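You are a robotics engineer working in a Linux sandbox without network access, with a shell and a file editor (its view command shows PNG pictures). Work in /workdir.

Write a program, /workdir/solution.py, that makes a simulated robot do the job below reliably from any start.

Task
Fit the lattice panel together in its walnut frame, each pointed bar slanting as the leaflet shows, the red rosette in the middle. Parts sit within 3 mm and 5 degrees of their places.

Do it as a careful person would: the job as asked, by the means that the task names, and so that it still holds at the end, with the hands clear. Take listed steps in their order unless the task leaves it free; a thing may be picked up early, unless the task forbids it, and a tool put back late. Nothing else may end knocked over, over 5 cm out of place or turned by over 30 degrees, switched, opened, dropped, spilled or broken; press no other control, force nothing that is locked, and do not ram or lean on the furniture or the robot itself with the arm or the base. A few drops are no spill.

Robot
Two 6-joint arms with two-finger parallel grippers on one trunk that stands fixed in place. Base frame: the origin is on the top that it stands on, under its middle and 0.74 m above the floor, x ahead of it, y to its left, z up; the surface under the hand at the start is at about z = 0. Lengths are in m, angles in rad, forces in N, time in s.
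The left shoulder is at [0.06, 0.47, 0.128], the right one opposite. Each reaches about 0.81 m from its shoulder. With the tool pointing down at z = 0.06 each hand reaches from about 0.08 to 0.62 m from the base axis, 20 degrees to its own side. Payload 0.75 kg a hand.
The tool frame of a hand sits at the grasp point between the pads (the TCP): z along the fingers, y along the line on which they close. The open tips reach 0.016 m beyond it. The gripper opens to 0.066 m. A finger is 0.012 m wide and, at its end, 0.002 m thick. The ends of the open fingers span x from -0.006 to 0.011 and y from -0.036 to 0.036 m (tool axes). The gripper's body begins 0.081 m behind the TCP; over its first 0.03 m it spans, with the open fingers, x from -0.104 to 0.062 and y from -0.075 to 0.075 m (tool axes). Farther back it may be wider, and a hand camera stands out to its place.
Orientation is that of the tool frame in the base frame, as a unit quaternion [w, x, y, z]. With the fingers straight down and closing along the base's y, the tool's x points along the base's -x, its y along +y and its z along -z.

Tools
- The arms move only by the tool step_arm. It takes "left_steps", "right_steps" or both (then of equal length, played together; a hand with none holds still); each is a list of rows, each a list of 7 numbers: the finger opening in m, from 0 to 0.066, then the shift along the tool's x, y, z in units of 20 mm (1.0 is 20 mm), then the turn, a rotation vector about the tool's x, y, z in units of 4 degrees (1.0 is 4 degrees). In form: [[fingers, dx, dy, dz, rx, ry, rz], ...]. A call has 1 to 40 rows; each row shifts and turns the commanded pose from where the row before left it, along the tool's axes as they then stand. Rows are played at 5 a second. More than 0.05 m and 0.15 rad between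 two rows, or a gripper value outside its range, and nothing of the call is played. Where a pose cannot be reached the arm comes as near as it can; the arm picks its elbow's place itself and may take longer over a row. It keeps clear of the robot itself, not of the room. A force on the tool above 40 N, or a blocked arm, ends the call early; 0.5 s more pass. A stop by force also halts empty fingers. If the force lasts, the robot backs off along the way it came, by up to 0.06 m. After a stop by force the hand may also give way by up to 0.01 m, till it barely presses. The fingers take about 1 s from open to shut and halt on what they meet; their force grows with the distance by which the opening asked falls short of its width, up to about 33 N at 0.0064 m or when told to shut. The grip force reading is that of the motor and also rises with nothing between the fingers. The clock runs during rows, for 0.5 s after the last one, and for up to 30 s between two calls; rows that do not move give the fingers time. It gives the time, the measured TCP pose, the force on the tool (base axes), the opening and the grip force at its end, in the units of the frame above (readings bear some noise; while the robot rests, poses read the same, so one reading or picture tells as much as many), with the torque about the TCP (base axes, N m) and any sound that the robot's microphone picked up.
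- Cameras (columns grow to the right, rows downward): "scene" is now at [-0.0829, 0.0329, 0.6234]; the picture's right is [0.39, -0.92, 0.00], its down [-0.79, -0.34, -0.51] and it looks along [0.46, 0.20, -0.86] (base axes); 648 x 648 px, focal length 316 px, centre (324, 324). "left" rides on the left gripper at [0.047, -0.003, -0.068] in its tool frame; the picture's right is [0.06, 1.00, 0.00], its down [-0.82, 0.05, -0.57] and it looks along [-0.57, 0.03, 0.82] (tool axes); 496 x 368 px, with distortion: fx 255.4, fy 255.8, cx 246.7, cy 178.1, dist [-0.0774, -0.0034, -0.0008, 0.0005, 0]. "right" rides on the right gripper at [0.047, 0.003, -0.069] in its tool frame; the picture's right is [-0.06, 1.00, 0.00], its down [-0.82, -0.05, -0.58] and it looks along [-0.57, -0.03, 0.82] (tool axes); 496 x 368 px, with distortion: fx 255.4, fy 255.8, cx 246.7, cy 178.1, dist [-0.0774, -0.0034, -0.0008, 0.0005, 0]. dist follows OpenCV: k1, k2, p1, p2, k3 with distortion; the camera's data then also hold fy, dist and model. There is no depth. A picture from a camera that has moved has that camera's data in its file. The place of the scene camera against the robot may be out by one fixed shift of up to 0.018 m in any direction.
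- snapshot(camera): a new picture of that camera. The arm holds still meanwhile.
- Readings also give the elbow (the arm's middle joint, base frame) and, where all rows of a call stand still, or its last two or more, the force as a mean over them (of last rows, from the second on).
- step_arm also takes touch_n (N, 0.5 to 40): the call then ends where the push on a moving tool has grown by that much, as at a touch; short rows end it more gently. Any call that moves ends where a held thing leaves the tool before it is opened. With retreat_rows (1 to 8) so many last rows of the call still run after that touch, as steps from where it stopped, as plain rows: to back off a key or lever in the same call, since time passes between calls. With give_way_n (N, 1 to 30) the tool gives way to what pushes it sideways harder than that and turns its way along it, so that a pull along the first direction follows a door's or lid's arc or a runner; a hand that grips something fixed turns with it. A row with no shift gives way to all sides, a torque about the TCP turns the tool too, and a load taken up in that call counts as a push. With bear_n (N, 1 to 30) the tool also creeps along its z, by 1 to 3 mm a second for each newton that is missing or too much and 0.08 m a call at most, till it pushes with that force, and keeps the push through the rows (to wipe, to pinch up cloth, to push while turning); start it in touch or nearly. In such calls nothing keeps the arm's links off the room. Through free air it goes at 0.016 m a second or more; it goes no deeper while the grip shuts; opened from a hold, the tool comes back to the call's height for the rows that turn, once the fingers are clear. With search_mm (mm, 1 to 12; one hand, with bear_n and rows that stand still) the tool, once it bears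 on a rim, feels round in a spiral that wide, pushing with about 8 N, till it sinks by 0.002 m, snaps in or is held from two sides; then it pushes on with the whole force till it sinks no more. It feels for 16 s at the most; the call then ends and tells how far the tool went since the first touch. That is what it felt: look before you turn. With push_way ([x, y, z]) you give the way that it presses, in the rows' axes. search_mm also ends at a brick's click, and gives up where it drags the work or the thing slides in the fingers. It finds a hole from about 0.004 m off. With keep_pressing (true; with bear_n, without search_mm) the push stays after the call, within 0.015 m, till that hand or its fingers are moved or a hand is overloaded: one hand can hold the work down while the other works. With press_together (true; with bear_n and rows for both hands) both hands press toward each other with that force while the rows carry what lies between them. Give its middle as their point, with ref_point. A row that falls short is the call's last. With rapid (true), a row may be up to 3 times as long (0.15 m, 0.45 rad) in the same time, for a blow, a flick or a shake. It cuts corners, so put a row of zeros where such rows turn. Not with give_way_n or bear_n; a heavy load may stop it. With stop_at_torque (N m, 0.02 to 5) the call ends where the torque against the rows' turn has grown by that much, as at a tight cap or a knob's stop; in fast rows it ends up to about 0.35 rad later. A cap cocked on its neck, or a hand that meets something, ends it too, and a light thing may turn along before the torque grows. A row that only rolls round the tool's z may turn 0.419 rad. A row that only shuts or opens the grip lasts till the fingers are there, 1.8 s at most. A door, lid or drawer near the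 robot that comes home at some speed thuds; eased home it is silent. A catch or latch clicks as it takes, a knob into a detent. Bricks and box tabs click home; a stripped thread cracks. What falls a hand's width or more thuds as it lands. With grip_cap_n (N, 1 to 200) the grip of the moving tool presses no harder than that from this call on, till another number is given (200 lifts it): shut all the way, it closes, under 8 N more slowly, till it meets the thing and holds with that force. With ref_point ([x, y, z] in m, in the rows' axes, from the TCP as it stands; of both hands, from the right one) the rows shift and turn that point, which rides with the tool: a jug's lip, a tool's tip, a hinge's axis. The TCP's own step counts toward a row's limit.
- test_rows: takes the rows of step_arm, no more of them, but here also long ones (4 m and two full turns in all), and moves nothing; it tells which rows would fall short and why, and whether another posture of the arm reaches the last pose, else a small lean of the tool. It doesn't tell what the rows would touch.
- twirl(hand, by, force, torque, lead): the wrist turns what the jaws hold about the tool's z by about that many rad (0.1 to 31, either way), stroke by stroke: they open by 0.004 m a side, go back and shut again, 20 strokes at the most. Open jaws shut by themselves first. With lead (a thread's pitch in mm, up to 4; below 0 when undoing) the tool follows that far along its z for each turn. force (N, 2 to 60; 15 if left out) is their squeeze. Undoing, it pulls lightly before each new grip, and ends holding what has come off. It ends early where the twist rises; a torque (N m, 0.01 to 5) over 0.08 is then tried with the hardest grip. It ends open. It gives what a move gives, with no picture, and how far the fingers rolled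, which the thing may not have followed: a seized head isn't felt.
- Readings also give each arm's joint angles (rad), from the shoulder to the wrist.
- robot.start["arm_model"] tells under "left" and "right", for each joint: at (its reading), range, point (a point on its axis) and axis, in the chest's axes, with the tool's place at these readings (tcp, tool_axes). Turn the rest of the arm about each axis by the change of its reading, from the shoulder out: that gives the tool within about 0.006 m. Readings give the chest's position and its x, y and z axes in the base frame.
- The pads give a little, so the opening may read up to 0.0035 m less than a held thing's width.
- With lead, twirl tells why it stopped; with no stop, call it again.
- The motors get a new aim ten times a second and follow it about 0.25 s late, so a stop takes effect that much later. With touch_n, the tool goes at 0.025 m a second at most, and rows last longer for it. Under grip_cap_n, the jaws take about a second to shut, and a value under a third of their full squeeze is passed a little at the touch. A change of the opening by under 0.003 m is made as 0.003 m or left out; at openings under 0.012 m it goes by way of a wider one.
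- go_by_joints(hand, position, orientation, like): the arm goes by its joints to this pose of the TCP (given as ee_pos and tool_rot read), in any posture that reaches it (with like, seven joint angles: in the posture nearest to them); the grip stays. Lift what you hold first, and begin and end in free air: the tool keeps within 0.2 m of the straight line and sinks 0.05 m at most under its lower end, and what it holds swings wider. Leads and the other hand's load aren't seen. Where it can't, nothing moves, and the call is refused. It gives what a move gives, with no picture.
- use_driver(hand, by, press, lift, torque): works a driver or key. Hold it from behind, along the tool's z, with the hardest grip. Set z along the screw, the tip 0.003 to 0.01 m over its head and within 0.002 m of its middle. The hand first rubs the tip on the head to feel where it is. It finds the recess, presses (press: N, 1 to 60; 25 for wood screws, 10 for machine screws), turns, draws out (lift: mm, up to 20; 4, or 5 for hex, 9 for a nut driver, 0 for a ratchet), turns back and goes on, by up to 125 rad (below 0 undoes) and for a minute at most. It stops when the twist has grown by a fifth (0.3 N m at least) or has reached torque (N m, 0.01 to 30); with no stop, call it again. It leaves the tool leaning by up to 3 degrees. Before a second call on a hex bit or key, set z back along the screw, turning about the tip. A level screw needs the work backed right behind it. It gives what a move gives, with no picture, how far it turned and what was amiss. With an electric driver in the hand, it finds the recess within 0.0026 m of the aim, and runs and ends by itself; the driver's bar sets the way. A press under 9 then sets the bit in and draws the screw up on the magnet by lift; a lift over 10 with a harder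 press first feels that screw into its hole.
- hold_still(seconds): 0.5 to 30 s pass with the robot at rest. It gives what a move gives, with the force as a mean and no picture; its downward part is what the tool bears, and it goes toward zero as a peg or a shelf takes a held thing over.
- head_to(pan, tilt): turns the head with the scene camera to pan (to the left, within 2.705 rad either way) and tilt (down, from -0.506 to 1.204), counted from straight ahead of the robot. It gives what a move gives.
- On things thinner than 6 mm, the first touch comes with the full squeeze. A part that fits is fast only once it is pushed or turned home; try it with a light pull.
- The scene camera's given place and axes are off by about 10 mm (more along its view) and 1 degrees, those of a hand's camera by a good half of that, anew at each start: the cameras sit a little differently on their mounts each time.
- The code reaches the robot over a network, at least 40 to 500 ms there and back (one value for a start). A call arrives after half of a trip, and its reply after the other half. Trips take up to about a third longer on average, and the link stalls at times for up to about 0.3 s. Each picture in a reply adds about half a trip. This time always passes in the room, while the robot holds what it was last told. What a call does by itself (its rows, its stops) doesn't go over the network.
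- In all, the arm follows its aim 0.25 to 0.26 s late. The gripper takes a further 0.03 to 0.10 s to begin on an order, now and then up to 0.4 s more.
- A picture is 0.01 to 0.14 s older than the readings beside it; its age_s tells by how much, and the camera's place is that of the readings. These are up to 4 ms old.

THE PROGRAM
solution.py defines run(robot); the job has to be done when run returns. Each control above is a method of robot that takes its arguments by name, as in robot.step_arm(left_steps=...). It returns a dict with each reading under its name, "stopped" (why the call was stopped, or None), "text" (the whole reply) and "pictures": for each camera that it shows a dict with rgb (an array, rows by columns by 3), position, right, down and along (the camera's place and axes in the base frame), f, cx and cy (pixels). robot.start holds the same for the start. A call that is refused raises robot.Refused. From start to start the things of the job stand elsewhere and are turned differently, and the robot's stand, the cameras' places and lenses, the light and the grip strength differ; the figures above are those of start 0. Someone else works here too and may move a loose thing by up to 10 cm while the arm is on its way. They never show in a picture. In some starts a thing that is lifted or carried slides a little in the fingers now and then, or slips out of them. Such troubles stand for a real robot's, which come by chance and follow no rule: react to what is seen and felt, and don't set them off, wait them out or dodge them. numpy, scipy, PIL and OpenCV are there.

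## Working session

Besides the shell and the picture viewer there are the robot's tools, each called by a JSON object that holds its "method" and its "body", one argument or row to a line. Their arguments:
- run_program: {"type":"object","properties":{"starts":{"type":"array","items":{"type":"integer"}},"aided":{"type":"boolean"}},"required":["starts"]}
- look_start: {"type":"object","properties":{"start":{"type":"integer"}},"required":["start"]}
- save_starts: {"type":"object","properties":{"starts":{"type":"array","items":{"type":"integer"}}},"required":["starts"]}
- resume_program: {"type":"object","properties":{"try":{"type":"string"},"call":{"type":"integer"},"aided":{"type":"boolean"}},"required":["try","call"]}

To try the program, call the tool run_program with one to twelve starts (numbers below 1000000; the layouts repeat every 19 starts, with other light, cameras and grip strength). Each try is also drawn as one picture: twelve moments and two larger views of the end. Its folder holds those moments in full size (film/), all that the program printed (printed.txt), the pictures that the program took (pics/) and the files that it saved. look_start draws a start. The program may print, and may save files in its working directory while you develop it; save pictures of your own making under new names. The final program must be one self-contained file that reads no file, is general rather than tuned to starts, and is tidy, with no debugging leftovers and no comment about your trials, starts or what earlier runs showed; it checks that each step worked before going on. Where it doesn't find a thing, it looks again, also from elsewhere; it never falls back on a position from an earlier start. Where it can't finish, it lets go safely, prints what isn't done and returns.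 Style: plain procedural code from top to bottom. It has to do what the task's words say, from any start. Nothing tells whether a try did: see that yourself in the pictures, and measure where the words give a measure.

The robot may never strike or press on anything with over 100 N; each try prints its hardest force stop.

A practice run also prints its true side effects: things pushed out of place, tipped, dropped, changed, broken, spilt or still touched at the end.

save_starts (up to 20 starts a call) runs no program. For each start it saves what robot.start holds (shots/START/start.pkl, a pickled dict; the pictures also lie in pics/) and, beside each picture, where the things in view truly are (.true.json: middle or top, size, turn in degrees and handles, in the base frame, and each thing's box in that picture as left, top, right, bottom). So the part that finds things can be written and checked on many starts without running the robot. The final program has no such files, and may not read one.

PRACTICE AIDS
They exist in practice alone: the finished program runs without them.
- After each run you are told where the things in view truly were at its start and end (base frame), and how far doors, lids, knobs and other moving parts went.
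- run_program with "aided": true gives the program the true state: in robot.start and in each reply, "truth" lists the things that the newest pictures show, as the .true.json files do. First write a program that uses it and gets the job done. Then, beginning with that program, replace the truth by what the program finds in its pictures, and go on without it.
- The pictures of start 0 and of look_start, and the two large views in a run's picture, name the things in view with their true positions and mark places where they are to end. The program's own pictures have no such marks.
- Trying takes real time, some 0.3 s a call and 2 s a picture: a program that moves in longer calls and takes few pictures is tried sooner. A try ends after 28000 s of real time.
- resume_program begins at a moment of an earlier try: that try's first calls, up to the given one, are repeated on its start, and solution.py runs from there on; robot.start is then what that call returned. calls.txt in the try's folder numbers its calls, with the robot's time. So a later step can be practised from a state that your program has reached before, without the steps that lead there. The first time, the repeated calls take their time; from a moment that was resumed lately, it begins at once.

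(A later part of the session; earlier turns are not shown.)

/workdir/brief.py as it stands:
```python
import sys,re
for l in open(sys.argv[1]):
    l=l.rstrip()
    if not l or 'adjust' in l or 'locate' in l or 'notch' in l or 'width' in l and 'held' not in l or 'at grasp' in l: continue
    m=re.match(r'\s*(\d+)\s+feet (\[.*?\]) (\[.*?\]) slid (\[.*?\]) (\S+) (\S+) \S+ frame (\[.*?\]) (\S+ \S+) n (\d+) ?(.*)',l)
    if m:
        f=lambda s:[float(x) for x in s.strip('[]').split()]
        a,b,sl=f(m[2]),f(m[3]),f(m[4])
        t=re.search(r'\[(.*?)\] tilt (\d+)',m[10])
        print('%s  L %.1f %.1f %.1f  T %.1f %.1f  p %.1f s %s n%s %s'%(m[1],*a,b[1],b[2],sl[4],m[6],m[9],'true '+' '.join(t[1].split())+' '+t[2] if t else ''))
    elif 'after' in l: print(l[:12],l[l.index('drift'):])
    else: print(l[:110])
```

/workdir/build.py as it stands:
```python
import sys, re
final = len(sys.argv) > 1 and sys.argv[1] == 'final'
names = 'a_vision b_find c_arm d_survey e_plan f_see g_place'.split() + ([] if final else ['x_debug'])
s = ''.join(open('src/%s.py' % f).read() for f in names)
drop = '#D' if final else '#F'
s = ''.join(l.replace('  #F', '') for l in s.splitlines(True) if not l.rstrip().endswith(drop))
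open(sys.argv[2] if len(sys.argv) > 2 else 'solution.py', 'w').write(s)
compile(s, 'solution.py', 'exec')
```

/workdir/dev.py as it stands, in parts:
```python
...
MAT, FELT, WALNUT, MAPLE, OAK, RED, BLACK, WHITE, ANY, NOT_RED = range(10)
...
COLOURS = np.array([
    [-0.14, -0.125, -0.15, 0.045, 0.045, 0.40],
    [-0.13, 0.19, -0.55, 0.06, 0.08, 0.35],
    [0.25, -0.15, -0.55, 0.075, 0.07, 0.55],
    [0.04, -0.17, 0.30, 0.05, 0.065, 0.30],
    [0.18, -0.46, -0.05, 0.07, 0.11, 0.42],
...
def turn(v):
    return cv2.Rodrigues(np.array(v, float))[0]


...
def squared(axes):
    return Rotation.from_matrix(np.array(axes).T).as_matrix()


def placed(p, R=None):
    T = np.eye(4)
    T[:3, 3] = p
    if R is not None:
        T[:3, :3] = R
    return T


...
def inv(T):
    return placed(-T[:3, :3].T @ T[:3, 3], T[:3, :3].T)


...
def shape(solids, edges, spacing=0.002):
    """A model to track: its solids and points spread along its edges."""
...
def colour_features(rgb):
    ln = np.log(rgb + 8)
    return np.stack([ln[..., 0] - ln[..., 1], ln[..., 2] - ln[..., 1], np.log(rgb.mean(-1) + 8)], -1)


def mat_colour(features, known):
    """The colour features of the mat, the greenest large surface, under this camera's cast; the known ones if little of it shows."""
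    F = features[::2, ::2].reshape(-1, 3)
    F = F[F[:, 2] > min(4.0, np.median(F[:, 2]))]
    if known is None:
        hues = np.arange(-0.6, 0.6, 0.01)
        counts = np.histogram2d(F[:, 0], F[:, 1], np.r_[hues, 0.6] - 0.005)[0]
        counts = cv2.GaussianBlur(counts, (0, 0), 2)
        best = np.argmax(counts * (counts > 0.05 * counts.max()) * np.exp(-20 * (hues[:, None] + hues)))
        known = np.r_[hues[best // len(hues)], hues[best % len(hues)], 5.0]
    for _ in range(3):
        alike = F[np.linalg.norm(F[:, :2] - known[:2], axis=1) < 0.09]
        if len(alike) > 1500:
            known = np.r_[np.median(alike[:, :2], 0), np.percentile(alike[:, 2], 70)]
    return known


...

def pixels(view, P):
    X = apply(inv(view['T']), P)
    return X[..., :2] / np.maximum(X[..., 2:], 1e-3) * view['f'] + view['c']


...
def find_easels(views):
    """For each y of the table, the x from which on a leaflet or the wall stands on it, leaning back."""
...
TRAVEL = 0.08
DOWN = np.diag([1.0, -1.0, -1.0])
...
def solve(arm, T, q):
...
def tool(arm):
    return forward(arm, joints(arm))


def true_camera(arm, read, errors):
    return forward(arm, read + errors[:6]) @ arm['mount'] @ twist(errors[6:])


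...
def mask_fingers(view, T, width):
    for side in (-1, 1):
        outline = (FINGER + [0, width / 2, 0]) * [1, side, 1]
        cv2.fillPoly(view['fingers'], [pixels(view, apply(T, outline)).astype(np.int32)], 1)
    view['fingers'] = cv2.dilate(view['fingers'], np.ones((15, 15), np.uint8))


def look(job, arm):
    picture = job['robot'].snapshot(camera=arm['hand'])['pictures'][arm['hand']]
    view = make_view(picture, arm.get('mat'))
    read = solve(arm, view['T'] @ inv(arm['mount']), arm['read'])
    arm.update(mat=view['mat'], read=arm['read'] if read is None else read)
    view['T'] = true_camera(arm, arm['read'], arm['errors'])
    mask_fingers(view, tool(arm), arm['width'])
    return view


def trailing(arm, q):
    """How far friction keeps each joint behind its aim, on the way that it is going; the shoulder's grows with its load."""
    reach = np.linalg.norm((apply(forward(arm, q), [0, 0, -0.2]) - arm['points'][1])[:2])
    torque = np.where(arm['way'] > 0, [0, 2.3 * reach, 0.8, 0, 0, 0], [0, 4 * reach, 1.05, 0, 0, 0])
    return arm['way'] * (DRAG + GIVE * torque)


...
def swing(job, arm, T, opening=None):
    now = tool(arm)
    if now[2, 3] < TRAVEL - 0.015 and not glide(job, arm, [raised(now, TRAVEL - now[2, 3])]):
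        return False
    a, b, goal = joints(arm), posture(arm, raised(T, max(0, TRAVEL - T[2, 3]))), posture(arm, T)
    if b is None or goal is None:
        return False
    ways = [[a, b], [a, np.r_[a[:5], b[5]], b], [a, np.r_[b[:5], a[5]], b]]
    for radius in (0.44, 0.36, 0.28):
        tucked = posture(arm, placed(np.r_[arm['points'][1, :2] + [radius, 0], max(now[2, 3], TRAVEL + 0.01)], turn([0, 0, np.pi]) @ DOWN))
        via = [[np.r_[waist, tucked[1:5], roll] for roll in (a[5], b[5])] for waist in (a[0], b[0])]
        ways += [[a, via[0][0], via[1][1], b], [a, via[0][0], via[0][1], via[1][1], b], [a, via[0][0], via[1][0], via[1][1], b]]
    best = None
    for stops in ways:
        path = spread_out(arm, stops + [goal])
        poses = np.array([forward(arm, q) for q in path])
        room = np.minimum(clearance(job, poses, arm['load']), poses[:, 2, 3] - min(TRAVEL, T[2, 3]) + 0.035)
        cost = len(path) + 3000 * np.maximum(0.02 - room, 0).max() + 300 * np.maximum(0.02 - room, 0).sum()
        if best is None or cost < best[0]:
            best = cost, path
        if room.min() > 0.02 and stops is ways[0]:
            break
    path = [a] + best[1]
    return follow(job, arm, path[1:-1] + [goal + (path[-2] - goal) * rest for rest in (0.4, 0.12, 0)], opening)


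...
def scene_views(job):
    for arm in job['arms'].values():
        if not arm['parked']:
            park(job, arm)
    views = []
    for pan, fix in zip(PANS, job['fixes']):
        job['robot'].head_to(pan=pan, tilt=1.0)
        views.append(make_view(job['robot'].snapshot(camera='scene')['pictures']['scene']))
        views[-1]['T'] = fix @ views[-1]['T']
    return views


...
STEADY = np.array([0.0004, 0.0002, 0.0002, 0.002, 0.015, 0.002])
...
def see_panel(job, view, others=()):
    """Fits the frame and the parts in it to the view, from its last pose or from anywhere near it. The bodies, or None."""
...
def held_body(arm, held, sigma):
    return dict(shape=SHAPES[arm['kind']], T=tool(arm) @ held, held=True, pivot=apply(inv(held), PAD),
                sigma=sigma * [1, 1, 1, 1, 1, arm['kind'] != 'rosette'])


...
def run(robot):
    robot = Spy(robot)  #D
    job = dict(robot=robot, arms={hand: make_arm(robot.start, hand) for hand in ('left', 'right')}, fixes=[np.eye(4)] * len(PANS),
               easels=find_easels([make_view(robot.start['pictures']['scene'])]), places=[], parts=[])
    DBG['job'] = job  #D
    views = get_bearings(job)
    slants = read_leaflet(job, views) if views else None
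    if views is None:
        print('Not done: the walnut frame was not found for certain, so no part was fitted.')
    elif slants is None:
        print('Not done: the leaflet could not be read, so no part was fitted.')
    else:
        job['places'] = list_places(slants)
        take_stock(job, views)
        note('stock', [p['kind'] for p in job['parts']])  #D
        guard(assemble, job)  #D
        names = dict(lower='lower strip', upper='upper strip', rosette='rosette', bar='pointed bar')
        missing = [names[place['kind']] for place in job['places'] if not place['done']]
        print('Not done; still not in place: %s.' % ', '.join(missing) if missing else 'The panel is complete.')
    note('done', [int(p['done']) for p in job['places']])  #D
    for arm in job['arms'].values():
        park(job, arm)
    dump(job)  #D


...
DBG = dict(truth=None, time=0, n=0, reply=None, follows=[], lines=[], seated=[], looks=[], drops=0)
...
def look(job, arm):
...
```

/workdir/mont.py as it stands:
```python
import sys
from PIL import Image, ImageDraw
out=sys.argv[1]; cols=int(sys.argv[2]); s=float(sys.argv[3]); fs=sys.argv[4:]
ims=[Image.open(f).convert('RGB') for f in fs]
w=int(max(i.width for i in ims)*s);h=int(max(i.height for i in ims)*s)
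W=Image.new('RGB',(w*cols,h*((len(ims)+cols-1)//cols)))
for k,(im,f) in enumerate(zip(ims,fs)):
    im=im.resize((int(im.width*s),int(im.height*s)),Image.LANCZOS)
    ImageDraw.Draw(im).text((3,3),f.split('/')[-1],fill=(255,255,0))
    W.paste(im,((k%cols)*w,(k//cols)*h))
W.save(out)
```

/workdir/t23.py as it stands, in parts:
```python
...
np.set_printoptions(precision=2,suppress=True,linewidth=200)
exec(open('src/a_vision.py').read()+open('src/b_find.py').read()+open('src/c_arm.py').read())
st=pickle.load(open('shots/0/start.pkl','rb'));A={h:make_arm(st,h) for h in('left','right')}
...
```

```bash
cd /workdir; mkdir -p old/src021; cp src/*.py old/src021/; cp dev.py old/dev021.py
python3 - <<'E'
import re
p='src/a_vision.py'; s=open(p).read()
a=s.index('def mat_colour'); b=s.index('def pixels')
s=s[:a]+'''def mat_colour(F, known):
    """Among these pixels' colour features, those of the mat, the greenest large surface; the known ones if little of it shows."""
    F = F[F[:, 2] > min(4.0, np.median(F[:, 2]))]
    if known is None:
        hues = np.arange(-0.6, 0.6, 0.01)
        counts = np.histogram2d(F[:, 0], F[:, 1], np.r_[hues, 0.6] - 0.005)[0]
        counts = cv2.GaussianBlur(counts, (0, 0), 2)
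        best = np.argmax(counts * (counts > 0.05 * counts.max()) * np.exp(-20 * (hues[:, None] + hues)))
        known = np.r_[hues[best // len(hues)], hues[best % len(hues)], 5.0]
    alike = F[np.linalg.norm(F[:, :2] - known[:2], axis=1) < 0.08]
    return np.r_[np.median(alike[:, :2], 0), np.percentile(alike[:, 2], 70)] if len(alike) > 1000 else known


def camera_pose(pic):
    return placed(pic['position'], squared([pic['right'], pic['down'], pic['along']]))


def undistorted(pic):
    """A picture as a pinhole camera would have taken it."""
    rgb = pic['rgb'].astype(np.float32)
    f, cx, cy = pic['f'], pic['cx'] - 0.5, pic['cy'] - 0.5
    valid = np.ones(rgb.shape[:2], np.uint8)
    if 'dist' in pic:
        K = np.array([[f, 0, cx], [0, pic['fy'], cy], [0, 0, 1]])
        cx, cy, size = cx + 35, cy + 25, (rgb.shape[1] + 70, rgb.shape[0] + 50)
        maps = cv2.initUndistortRectifyMap(K, np.array(pic['dist'], float), None,
                                           np.array([[f, 0, cx], [0, f, cy], [0, 0, 1]]), size, cv2.CV_32FC1)
        rgb = np.clip(cv2.remap(rgb, *maps, cv2.INTER_CUBIC), 0, 255)
        valid = cv2.erode(cv2.remap(valid, *maps, cv2.INTER_NEAREST), np.ones((5, 5), np.uint8))
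    return dict(rgb=rgb, valid=valid, fingers=np.zeros_like(valid), f=f, c=np.array([cx, cy]), T=camera_pose(pic))


def classified(view, mat=None):
    """The view with the likelihood of each material at each pixel; colours are judged against the mat's."""
    features = colour_features(cv2.GaussianBlur(view['rgb'], (0, 0), 0.9))
    mat = mat_colour(features[::2, ::2][(view['valid'] > view['fingers'])[::2, ::2]], mat)
    F = (features - (mat - [*COLOURS[MAT, :2], 0])).astype(np.float32)
    grain = (2.0 / np.exp(features[..., 2]))[..., None] ** 2 * np.float32([1, 1, 0])
    score = []
    for c in COLOURS.astype(np.float32):
        var = c[3:] ** 2 + grain
        score.append(-3.5 * np.log1p(((F - c[:3]) ** 2 / var).sum(-1) / 4) - 0.5 * np.log(var[..., 0] * var[..., 1] * var[..., 2]))
    score = np.exp(np.stack(score, -1))
    likely = score / score.sum(-1, keepdims=True) * view['valid'][..., None]
    return dict(view, likely=likely.astype(np.float32), mat=mat)


'''+s[b:]
open(p,'w').write(s)
p='src/c_arm.py'; s=open(p).read()
a=s.index('def look(job'); b=s.index('def trailing')
s=s[:a]+'''def look(job, arm):
    view = undistorted(job['robot'].snapshot(camera=arm['hand'])['pictures'][arm['hand']])
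    read = solve(arm, view['T'] @ inv(arm['mount']), arm['read'])
    arm['read'] = arm['read'] if read is None else read
    view['T'] = true_camera(arm, arm['read'], arm['errors'])
    mask_fingers(view, tool(arm), arm['width'])
    view = classified(view, arm.get('mat'))
    arm.setdefault('mat', view['mat'])
    return view


'''+s[b:]
s=s.replace('''max(now[2, 3], TRAVEL + 0.01)], turn([0, 0, np.pi]) @ DOWN))
        via''','''max(now[2, 3], TRAVEL + 0.01)], turn([0, 0, np.pi]) @ DOWN))
        if tucked is None:
            continue
        via''')
open(p,'w').write(s)
p='src/d_survey.py'; s=open(p).read()
s=s.replace("views.append(make_view(job['robot'].snapshot(camera='scene')['pictures']['scene']))","views.append(classified(undistorted(job['robot'].snapshot(camera='scene')['pictures']['scene'])))")
open(p,'w').write(s)
p='src/g_place.py'; s=open(p).read()
s=s.replace("find_easels([make_view(robot.start['pictures']['scene'])])","find_easels([classified(undistorted(robot.start['pictures']['scene']))])")
open(p,'w').write(s)
E
grep -n make_view src/*.py | grep -v vis0
python3 build.py dbg dev.py
cat > lib.py <<'E'
import pickle, time, sys, copy, glob
exec(open('dev.py').read())
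keep_save=save
save=lambda *a,**k:None
def make_view(pic,mat=None): return classified(undistorted(pic),mat)
def load(run):
    start, L, job = pickle.load(open('runs/%s/log.pkl'%run,'rb'))
    return L, pickle.load(open('runs/%s/looks.pkl'%run,'rb')), job
def view_of(L,d,mat=None):
    v = undistorted(L[d['call']][2]['pictures'][d['arm']['hand']]); v['T'] = d['T']; mask_fingers(v, d['tool'], d['arm']['width']); return classified(v,mat)
def first_mats(L,looks):
    out={}
    for d in looks:
        if d['arm']['hand'] not in out: out[d['arm']['hand']]=view_of(L,d)['mat']
    return out
def truth_at(L,k):
    out={}
    for name,kw,r in L[max(0,k-12):k+1]:
        if r.get('truth'): out=r['truth']
    return out
E
cat > t45.py <<'E'
exec(open('lib.py').read())
note=lambda *a:None
np.set_printoptions(precision=3)
for run in sys.argv[1:]:
    L,looks,J=load(run); M=first_mats(L,looks)
    res={h:[] for h in M}; sh=[]; fb=0
    for d in looks[::1 if '308' in run else 3]:
        h=d['arm']['hand']; v=view_of(L,d,M[h]); res[h].append(v['mat']); fb+=v['mat'] is M[h]
        if d['caller']=='watch':
            job=copy.deepcopy(d['job']); arm=d['arm']
            b=see_panel(job,v,[held_body(arm,arm['held'],STEADY)]); sh.append(float(DBG['panel'][1].split()[0]))
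    print(run,'fallback',fb,'share',np.percentile(sh,[0,5,25,50]))
    for h in M: print('  ',h,M[h],np.min(res[h],0),np.max(res[h],0))
E
(python3 t45.py 021_start308 021_start206 021_start335 021_start323 > t45a.out &  python3 t45.py 021_start329 021_start314 021_start212 021_start213 > t45b.out; wait); cat t45a.out t45b.out
```

```text
021_start308 fallback 0 share [0.94 0.94 0.95 0.96]
   left [-0.124 -0.163  5.132] [-0.149 -0.176  4.772] [-0.109 -0.158  5.243]
   right [-0.135 -0.158  5.032] [-0.135 -0.158  4.996] [-0.124 -0.148  5.126]
021_start206 fallback 2 share [0.77  0.801 0.84  0.87 ]
   left [ 0.045 -0.256  4.924] [ 0.032 -0.264  4.213] [ 0.063 -0.243  5.44 ]
   right [-0.127 -0.161  4.791] [-0.145 -0.171  4.657] [-0.117 -0.155  4.957]
021_start335 fallback 0 share [0.85  0.86  0.895 0.92 ]
   left [-0.156 -0.126  4.786] [-0.164 -0.138  4.49 ] [-0.134 -0.113  4.949]
   right [-0.333 -0.037  4.835] [-0.342 -0.042  4.692] [-0.33  -0.028  4.936]
021_start323 fallback 0 share [0.85  0.86  0.88  0.905]
   left [-0.088 -0.149  5.023] [-0.112 -0.166  4.824] [-0.066 -0.134  5.209]
   right [-0.16  -0.119  5.276] [-0.177 -0.124  5.064] [-0.157 -0.117  5.305]
021_start329 fallback 2 share [0.78  0.81  0.873 0.89 ]
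   left [-0.165 -0.123  4.772] [-0.172 -0.139  4.162] [-0.152 -0.104  4.949]
   right [-0.197 -0.128  4.478] [-0.203 -0.135  4.594] [-0.186 -0.118  4.881]
021_start314 fallback 3 share [0.8   0.814 0.85  0.89 ]
   left [-0.153 -0.171  4.847] [-0.169 -0.188  4.278] [-0.134 -0.148  5.044]
   right [-0.166 -0.139  4.725] [-0.174 -0.144  4.548] [-0.142 -0.121  4.878]
021_start212 fallback 0 share [0.83  0.845 0.87  0.895]
   left [-0.182 -0.12   4.575] [-0.199 -0.136  4.211] [-0.173 -0.111  4.731]
   right [-0.161 -0.126  4.892] [-0.179 -0.141  4.588] [-0.148 -0.114  5.002]
021_start213 fallback 1 share [0.83  0.83  0.86  0.885]
   left [-0.116 -0.168  4.828] [-0.134 -0.177  4.31 ] [-0.103 -0.151  4.994]
   right [-0.12  -0.145  4.705] [-0.125 -0.147  4.59 ] [-0.111 -0.138  4.884]
```

```bash
cd /workdir; cat > t46.py <<'E'
exec(open('lib.py').read())
ims=[]
for run in sys.argv[1:]:
    L,looks,J=load(run); M=first_mats(L,looks)
    vs=[(view_of(L,d,M[d['arm']['hand']]),d) for d in looks[::3] if d['arm']['hand']=='left']
    v,d=min(vs,key=lambda x:x[0]['mat'][2])
    F=colour_features(cv2.GaussianBlur(v['rgb'],(0,0),0.9))
    m=(np.linalg.norm(F[...,:2]-M['left'][:2],axis=-1)<0.08)&(v['valid']>v['fingers'])&(F[...,2]>4.0)
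    im=v['rgb'].astype(np.uint8); im2=im.copy(); im2[m]=(255,0,255)
    ims.append(np.hstack([im,im2])); print(run,d['caller'],v['mat'],M['left'])
cv2.imwrite('v/mat.png',np.vstack(ims)[...,::-1])
E
python3 t46.py 021_start206 021_start329 021_start314
```

```text
021_start206 watch [ 0.  -0.3  4.2] [ 0.  -0.3  4.9]
021_start329 watch [-0.2 -0.1  4.2] [-0.2 -0.1  4.8]
021_start314 watch [-0.2 -0.2  4.3] [-0.2 -0.2  4.8]
```

View /workdir/v/mat.png

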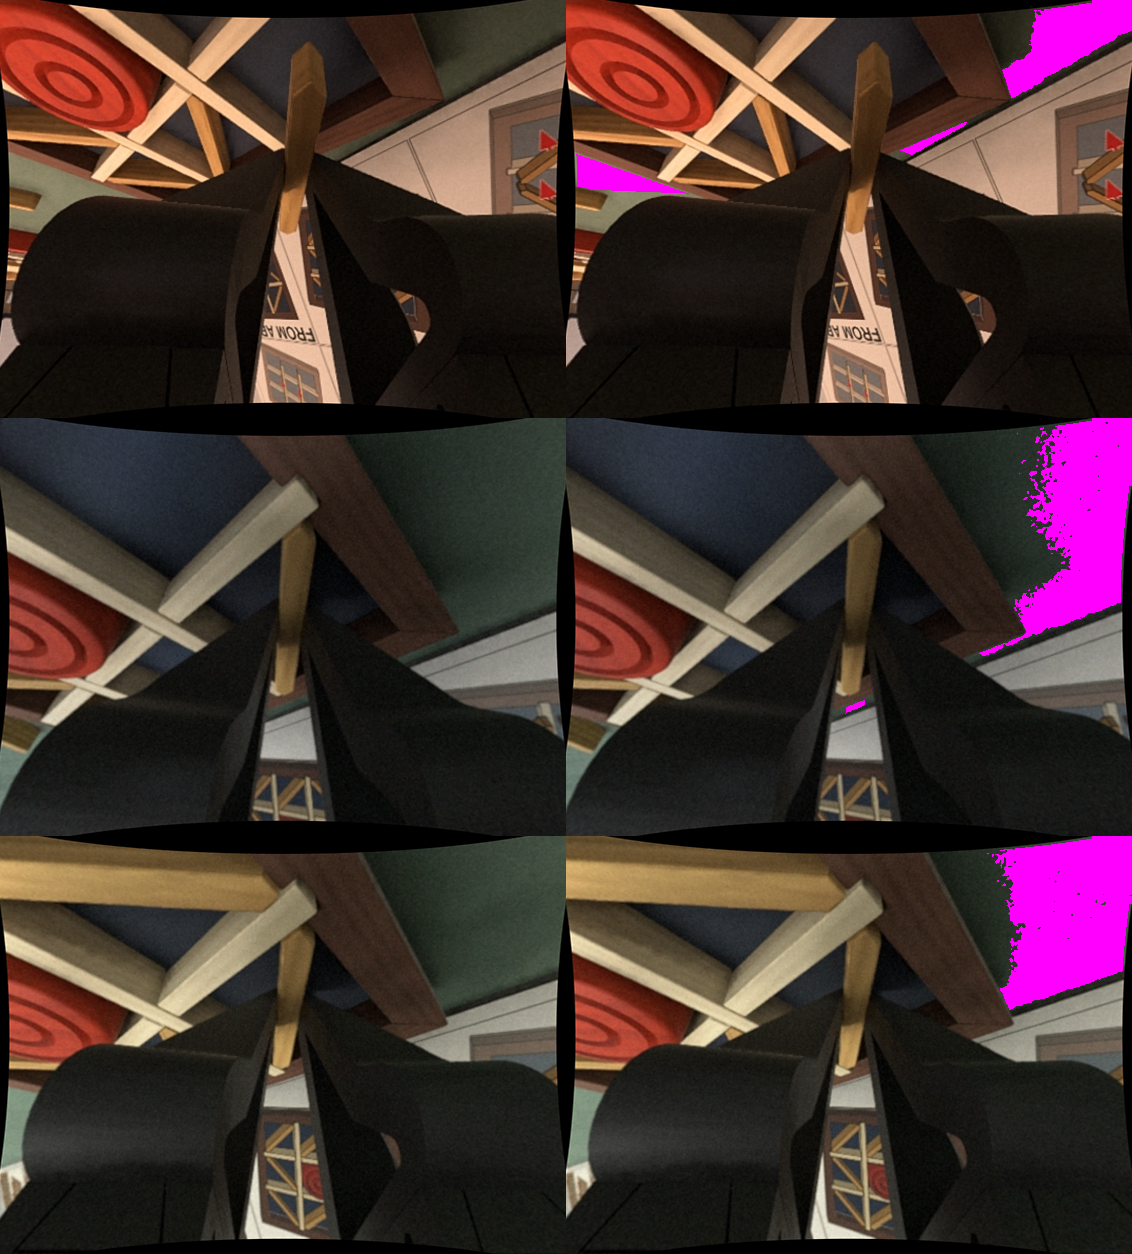

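```bash
cd /workdir; grep -v -e feet -e adjust -e hover -e ' lead' -e ' home' -e ' trail' -e ' down' -e release -e 'at grasp' -e width -e inspect runs/021_start210/notes.txt | cut -c1-230 | tail -75
```

```text
 903 SET DOWN
 920 move bar [205.   0.   9.] -> [-64. -64.] left pitch 0 cost 0.5 direct 0.5
 932 locate bar [-1.1 -1.8 -1.8  0.  -0.1  0.4] support 0.99 met 23
 934 locate bar [ 0.4  0.3  0.  -0.2 -0.1  0. ] support 0.99 met 24
 950 DROP bar [230.3  90.2  65. ] frame [316.8 176.6]
 950 LOST 0.0
 961 survey [318.3 180.3] ['bar']
 987 fallen flat_bar [245.1 101.7  19. ] yaw 81 lean [-3.3 17. ] support 0.92 met 44 n 165 true [243. 103.  20.] yaw -99.0 tilt 93
 987 search 0 [('bar', 221, -263, 9), ('flat_bar', 245, 101, 18)] [1, 1, 1, 1, 1, 1, 1, 0, 1, 1, 1, 1, 0]
 987 move flat_bar [245.1 101.7  19. ] -> [ 64. -64.] left pitch 0 cost 12.8 direct 12.8
1003 locate flat_bar [-1.  -0.8  0.5 -0.3  0.1 -0. ] support 0.98 met 18
1005 locate flat_bar [-0.3 -0.  -0.1  0.   0.1 -0.1] support 0.98 met 19
1010 BLOCKED [-2.3  0.7 -3.5  0.6  0.5 -0.1]
1012 move flat_bar [243.7 100.9  19.4] -> [ 64. -64.] left pitch 0 cost 17.4 direct 17.4
1014 locate flat_bar [-1.7  1.9  0.1 -0.  -0.1 -0.4] support 0.98 met 19
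1017 locate flat_bar [0.2 0.5 0.3 0.  0.  0. ] support 0.98 met 19
1025 HAND OVER (array([0.3, 0.1, 0.1]), np.float64(150.0))
1039   offered [ 1.2  0.5  0.4 -0.7  0.2 -0.9] support 0.89 met 37 [ 1.6  0.8 -3.2 -0.1  0.1 -0.2] n 173
1041   offered [-0.6  0.1 -0.1  0.   0.4  0.1] support 0.92 met 42 [ 1.4 -0.8 -1.   0.1  0.1 -0.1] n 174
1043   offered [ 0.5 -0.3 -0.  -0.3 -0.3  0.2] support 0.88 met 31 [ 0.3 -2.  -1.6 -0.3  0.4 -0. ] n 175
1048   taken 0.0069 0.0172
1052   held slid [ 0.5  0.6  1.7 -0.   0.8  0.4] 0.84 0.84 33
1052 SET DOWN
1069 move bar [205.   0.   9.] -> [-64. -64.] left pitch 0 cost 0.5 direct 0.5
1080 locate bar [-0.6 -2.  -1.3 -0.  -0.1  0.2] support 0.99 met 25
1082 locate bar [ 1.   0.4 -1.1  0.2  0.  -0.1] support 0.95 met 24
1124   after ok 0.95/17/-3.7 drift [9.2 5.8]
1124 move bar [ 221. -264.    9.] -> [ 64. -64.] right pitch 33 cost 8.1 direct 8.1
1129 move bar [ 221. -264.    9.] -> [ 64. -64.] right pitch 33 cost 13.1 direct 13.1
1129 move bar [ 221. -264.    9.] -> [ 64. -64.] right pitch 33 cost 18.1 direct 18.1
1129 move bar [ 221. -264.    9.] -> [ 64. -64.] right pitch 33 cost 23.1 direct 23.1
1129 move bar [ 221. -264.    9.] -> [ 64. -64.] right pitch 33 cost 28.1 direct 28.1
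1129 move bar [ 221. -264.    9.] -> [ 64. -64.] right pitch 33 cost 33.1 direct 33.1
1136 survey [318.3 180.3] ['bar']
1160 fallen bar [246.2 227.2  32.5] yaw 55 lean [  1.2 -12.5] support 0.37 met 9 n 191 true [250. 245.  15.] yaw 46.0 tilt 0
1160 search 0 [('bar', 221, -263, 9)] [1, 1, 1, 1, 1, 1, 1, 0, 1, 1, 1, 1, 1]
1160 move bar [ 221. -264.    9.] -> [ 64. -64.] right pitch 33 cost 8.2 direct 8.2
1173 move bar [ 221. -264.    9.] -> [ 64. -64.] right pitch 33 cost 13.2 direct 13.2
1173 move bar [ 221. -264.    9.] -> [ 64. -64.] right pitch 33 cost 18.2 direct 18.2
1173 move bar [ 221. -264.    9.] -> [ 64. -64.] right pitch 33 cost 23.2 direct 23.2
1173 move bar [ 221. -264.    9.] -> [ 64. -64.] right pitch 33 cost 28.2 direct 28.2
1173 move bar [ 221. -264.    9.] -> [ 64. -64.] right pitch 33 cost 33.2 direct 33.2
1180 survey [318.3 180.3] ['bar']
1204 fallen flat_bar [411.7 145.2  25.1] yaw 77 lean [34.   8.8] support 0.75 met 20 n 197 true [378. 182.  15.] yaw 136.0 tilt 0
1204 search 1 [('bar', 221, -263, 9), ('flat_bar', 411, 145, 25)] [1, 1, 1, 1, 1, 1, 1, 0, 1, 1, 1, 1, 1]
1204 move flat_bar [411.7 145.2  25.1] -> [ 64. -64.] left pitch 0 cost 14.9 direct 14.9
1215 locate flat_bar [ 2.6 -1.3 -2.   3.6  0.3  5. ] support 0.12 met 4
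1218 move bar [ 221. -264.    9.] -> [ 64. -64.] right pitch 33 cost 8.2 direct 8.2
1223 move bar [ 221. -264.    9.] -> [ 64. -64.] right pitch 33 cost 13.2 direct 13.2
1223 move bar [ 221. -264.    9.] -> [ 64. -64.] right pitch 33 cost 18.2 direct 18.2
1223 move bar [ 221. -264.    9.] -> [ 64. -64.] right pitch 33 cost 23.2 direct 23.2
1223 move bar [ 221. -264.    9.] -> [ 64. -64.] right pitch 33 cost 28.2 direct 28.2
1223 move bar [ 221. -264.    9.] -> [ 64. -64.] right pitch 33 cost 33.2 direct 33.2
1281 survey [318.3 180.3] ['strip', 'bar']
1327 fallen flat_bar [423.8 166.7  15.4] yaw -61 lean [-25.7  18.3] support 0.66 met 17 n 206 true [378. 182.  15.] yaw 136.0 tilt 0
1327 search 2 [('bar', 218, -266, 9), ('flat_bar', 423, 166, 15)] [1, 1, 1, 1, 1, 1, 1, 0, 1, 1, 1, 1, 1]
1327 move flat_bar [423.8 166.7  15.4] -> [ 64. -64.] left pitch 12 cost 14.5 direct 14.5
1339 locate flat_bar [ 1.1 -1.8 -0.9 -0.5  0.2 -0.3] support 0.04 met 1
1341 fallen bar [462.8 151.7  41. ] yaw 18 lean [0. 0.] support 0.00 met 0 n 210 true [378. 182.  15.] yaw 136.0 tilt 0
1341 move bar [ 218. -267.    9.] -> [ 64. -64.] right pitch 33 cost 8.1 direct 8.1
1347 move bar [ 218. -267.    9.] -> [ 64. -64.] right pitch 33 cost 13.1 direct 13.1
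1347 move bar [ 218. -267.    9.] -> [ 64. -64.] right pitch 33 cost 18.1 direct 18.1
1347 move bar [ 218. -267.    9.] -> [ 64. -64.] right pitch 33 cost 23.1 direct 23.1
1347 move bar [ 218. -267.    9.] -> [ 64. -64.] right pitch 33 cost 28.1 direct 28.1
1347 move bar [ 218. -267.    9.] -> [ 64. -64.] right pitch 33 cost 33.1 direct 33.1
1404 survey [318.3 180.3] ['bar']
1450 fallen bar [405.2 179.8  26.9] yaw 74 lean [-44.4  13. ] support 0.47 met 16 n 215 true [378. 182.  15.] yaw 136.0 tilt 0
1450 search 3 [('bar', 218, -266, 9)] [1, 1, 1, 1, 1, 1, 1, 0, 1, 1, 1, 1, 1]
1450 move bar [ 218. -267.    9.] -> [ 64. -64.] right pitch 33 cost 8.3 direct 8.3
1464 move bar [ 218. -267.    9.] -> [ 64. -64.] right pitch 33 cost 13.3 direct 13.3
1464 move bar [ 218. -267.    9.] -> [ 64. -64.] right pitch 33 cost 18.3 direct 18.3
1464 move bar [ 218. -267.    9.] -> [ 64. -64.] right pitch 33 cost 23.3 direct 23.3
1464 move bar [ 218. -267.    9.] -> [ 64. -64.] right pitch 33 cost 28.3 direct 28.3
1464 move bar [ 218. -267.    9.] -> [ 64. -64.] right pitch 33 cost 33.3 direct 33.3
1464 done [1, 1, 1, 1, 1, 1, 1, 0, 1, 1, 1, 1, 1]
```

```bash
cd /workdir; python3 brief.py runs/021_start208/notes.txt | cut -c1-150 | head -130; ls runs/021_start208/*.jpg | wc -l
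```

```text
  83 shifts [array([ 0.4, -0. , -0.6, -0. , -0.1, -0. ]), array([-0.1,  0. ,  0.2,  0. , -0. , -0. ]), array([
  83 slants [ 3.3  3.2 -3.2 -3.4 -0.3 -3.2 -3.3  3.3  3.2]
  83 stock ['strip', 'strip', 'strip', 'strip', 'bar', 'bar', 'bar', 'bar', 'bar', 'bar', 'bar', 'bar', 'roset
  83 move strip [374.5 201.5   9. ] -> [32.  0.] left pitch 0 cost 0.5 direct 0.5
 102 held slid [-0.7  0.2  1.2  0.4  0.4 -0.2] 0.89 0.89 53 width 6.9
108  L -0.2 0.3 37.5  T -1.0 48.1  p -0.1 s 0.95 n4 true 0.1 -0. 42.7 3
 108   hover
110  L -2.1 -0.1 25.1  T -0.4 36.5  p -0.0 s 0.98 n5 true -1.9 -0.1 30.7 3
 110   lead
117  L -4.4 0.5 9.9  T 1.7 26.8  p -0.0 s 0.97 n6 true -2.9 0.9 18.7 5
 117   home
119  L 0.1 -0.3 11.1  T 0.6 23.9  p -0.0 s 0.97 n7 true 1.1 1. 17.7 4
 119   trail
127  L -0.2 -0.2 2.6  T -0.4 9.0  p -0.0 s 0.97 n8 true 0.2 -1. 5.7 2
 127   down
129  L -0.1 -0.3 2.4  T -0.3 2.7  p 0.0 s 0.99 n9 true 0.2 -1. 2.7 1
131  L -0.7 -0.2 -0.7  T -0.1 -0.0  p -0.1 s 0.97 n10 true -0.9 -0.1 -0.3 1
 131   release [-0.7 -0. ]
 136   after drift [1.3 0.1]
 136 LOST 0.066
 147 survey [346.3   8.3] ['strip', 'strip', 'strip', 'bar', 'bar', 'bar', 'bar', 'bar', 'bar', 'bar', 'bar', 
 163 inspect 0.99/48/-1.2 - - - - - - - - - - - -
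 168 inspect 0.97/49/-0.8 - - - - - - - - - - - -
 172 inspect 0.97/57/-1.5 - - - - - - - - - . - -
 172 fallen strip [492.3 -51.9  29.5] yaw 73 lean [-55.8  11.7] support 0.44 met 40 n 15 true [379.   5.  15.]
 172 search 0 [('strip', 362, 249, 9), ('strip', 440, 315, 9), ('strip', 164, 186, 9)] [1, 0, 0, 0, 0, 0, 0, 0
 172 move strip [362.5 249.5   9. ] -> [-32.   0.] left pitch 0 cost 0.0 direct 0.0
 190 move strip [440.5 315.5   9. ] -> [-32.   0.] left pitch 0 cost 0.0 direct 0.0
 193 move strip [164.5 186.5   9. ] -> [-32.   0.] left pitch 0 cost 0.1 direct 0.1
 205 held slid [ 0.1 -0.2  0.3 -0.2  0.3  0.2] 0.96 0.96 81 width 6.9
210  L 2.0 2.3 37.2  T 3.3 46.6  p 0.0 s 0.99 n23 true 2.8 3.1 41.7 3
 210   hover
211  L -2.8 -1.7 27.6  T -1.2 41.4  p -0.0 s 0.98 n24 true -2.1 -1.1 33.7 4
213  L -2.0 -0.6 25.6  T -0.5 38.2  p -0.0 s 0.99 n25 true -1.1 -1. 31.7 4
 213   lead
220  L -3.8 0.5 10.6  T 2.1 28.5  p -0.0 s 1.00 n26 true -2.2 1.9 18.7 5
 220   home
222  L 0.4 -0.2 11.7  T -1.7 23.5  p -0.1 s 1.00 n27 true 0.9 -0.9 16.7 4
 222   trail
230  L -0.3 -0.4 1.6  T -0.3 8.2  p 0.1 s 0.99 n28 true -0.1 -1. 3.7 2
 230   down
232  L -0.3 -0.3 1.5  T 0.0 1.6  p -0.0 s 0.97 n29 true -0.1 -1. 0.7 0
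234  L -0.5 -0.3 0.4  T -0.0 0.6  p -0.1 s 0.95 n30 true -1.1 -0. -0.3 0
 234   release [0.4 0.6]
 240   after drift [1.8 0.8]
 240 LOST 0.0655
 251 survey [350.3   8.3] ['strip', 'strip', 'bar', 'bar', 'bar', 'bar', 'bar', 'bar', 'bar', 'bar', 'rosette'
 267 inspect 0.98/49/-0.9 0.97/48/-1.2 - - - - - - - - . - -
 271 inspect 0.97/49/-0.8 0.97/51/-0.6 - - - - - - - - - - -
 276 inspect 0.97/57/-1.4 0.97/55/-2.6 - - - - - - - - . - -
 276 fallen strip [492.2 -48.   29.9] yaw 70 lean [-56.6  13.5] support 0.42 met 39 n 35 true [380.   6.  15.]
 276 search 0 [('strip', 362, 249, 9), ('strip', 440, 315, 9)] [1, 1, 0, 0, 0, 0, 0, 0, 0, 0, 0, 0, 0]
 276 move strip [362.5 249.5   9. ] -> [ 0. 32.] left pitch 0 cost 0.0 direct 0.0
 302 held slid [ 0.4  0.   0.  -0.2  0.   0. ] 0.96 0.96 66 width 6.9
 309 DROP upper [344.1  27.7  69.9] frame [347.6   7.4]
 309 LOST 0.0
 320 survey [350.3   8.3] ['strip', 'bar', 'bar', 'bar', 'bar', 'bar', 'bar', 'bar', 'bar', 'rosette']
 336 inspect 0.87/50/-0.9 0.83/48/-1.1 - - - - - - - - . - -
 340 inspect 0.85/49/-1.0 0.88/50/-0.7 - - - - - - - - - - -
 344 inspect 0.87/57/-1.5 0.85/55/-2.5 - - - - - - - - . - -
 344 fallen strip [335.9  13.2  28.2] yaw -15 lean [89.4 -0.2] support 0.96 met 167 n 44 true [336.  13.  28.]
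 344 search 0 [('strip', 437, 315, 9), ('strip', 335, 13, 28)] [1, 1, 0, 0, 0, 0, 0, 0, 0, 0, 0, 0, 0]
 374 survey [350.3   8.3] ['strip', 'bar', 'bar', 'bar', 'bar', 'bar', 'bar', 'bar', 'bar', 'rosette']
 390 inspect 0.84/49/-1.2 0.85/48/-1.2 - - - - - - - - . - -
 394 inspect 0.84/49/-1.0 0.88/50/-0.8 - - - - - - - - - - -
 398 inspect 0.87/57/-1.6 0.85/55/-2.5 - - - - - - - - . - -
 398 fallen strip [336.   13.4  28.1] yaw -15 lean [89.2 -0.1] support 0.95 met 166 n 50 true [336.  13.  28.]
 398 search 0 [('strip', 437, 315, 9), ('strip', 335, 13, 28)] [1, 1, 0, 0, 0, 0, 0, 0, 0, 0, 0, 0, 0]
 427 survey [350.3   8.3] ['strip', 'bar', 'bar', 'bar', 'bar', 'bar', 'bar', 'bar', 'bar', 'rosette']
 443 inspect 0.86/51/-1.0 0.83/48/-1.1 - - - - - - - - . - -
 447 inspect 0.84/49/-1.0 0.88/50/-0.8 - - - - - - - - - - -
 451 inspect 0.88/57/-1.4 0.87/55/-2.4 - - - - - - - - . - -
 451 fallen strip [335.7  13.   28.1] yaw -15 lean [89.3 -0.1] support 0.95 met 164 n 56 true [336.  13.  28.]
 451 search 1 [('strip', 440, 315, 9), ('strip', 335, 12, 28)] [1, 1, 0, 0, 0, 0, 0, 0, 0, 0, 0, 0, 0]
 526 survey [350.3   8.3] ['strip', 'bar', 'bar', 'bar', 'bar', 'bar', 'bar', 'bar', 'bar', 'rosette']
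 562 inspect 0.87/50/-0.9 0.83/47/-1.3 - - - - - - - - . - -
 566 inspect 0.86/49/-1.0 0.87/49/-0.7 - - - - - - - - - - -
 570 inspect 0.87/57/-1.4 0.86/55/-2.8 - - - - - - - - . - -
 570 fallen strip [335.7  13.   28.2] yaw -15 lean [89.4 -0.1] support 0.96 met 166 n 62 true [336.  13.  28.]
 570 search 2 [('strip', 440, 312, 9), ('strip', 593, -275, 9), ('strip', 587, 228, 9), ('strip', 608, -248, 9
 646 survey [350.3   8.3] ['strip', 'bar', 'bar', 'bar', 'bar', 'bar', 'bar', 'bar', 'bar', 'rosette']
 682 inspect 0.85/50/-1.1 0.83/47/-1.2 - - - - - - - - . - -
 686 inspect 0.84/49/-1.0 0.88/50/-0.6 - - - - - - - - - - -
 691 inspect 0.87/56/-1.6 0.85/55/-2.5 - - - - - - - - . - -
 691 fallen strip [335.7  13.1  28. ] yaw -15 lean [89.3 -0.1] support 0.96 met 166 n 68 true [336.  13.  28.]
 691 search 3 [('strip', 440, 312, 9), ('strip', 584, -281, 9), ('strip', 608, -248, 9), ('strip', 518, 93, 9)
 691 done [1, 1, 0, 0, 0, 0, 0, 0, 0, 0, 0, 0, 0]
70
```

```bash
cd /workdir; grep -a -e after runs/021_start208/notes.txt; grep -a -e UNSEATED runs/021_start*/notes.txt; python3 mont.py v/m.png 2 0.7 runs/021_start208/d010_watch.jpg runs/021_start208/d011_after.jpg runs/021_start208/d030_watch.jpg runs/021_start208/d031_after.jpg
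```

```text
 136   after UNSEATED 0.96/70/2.8 drift [1.3 0.1]
 240   after UNSEATED 0.96/71/2.8 drift [1.8 0.8]
runs/021_start208/notes.txt: 136   after UNSEATED 0.96/70/2.8 drift [1.3 0.1]
runs/021_start208/notes.txt: 240   after UNSEATED 0.96/71/2.8 drift [1.8 0.8]
```

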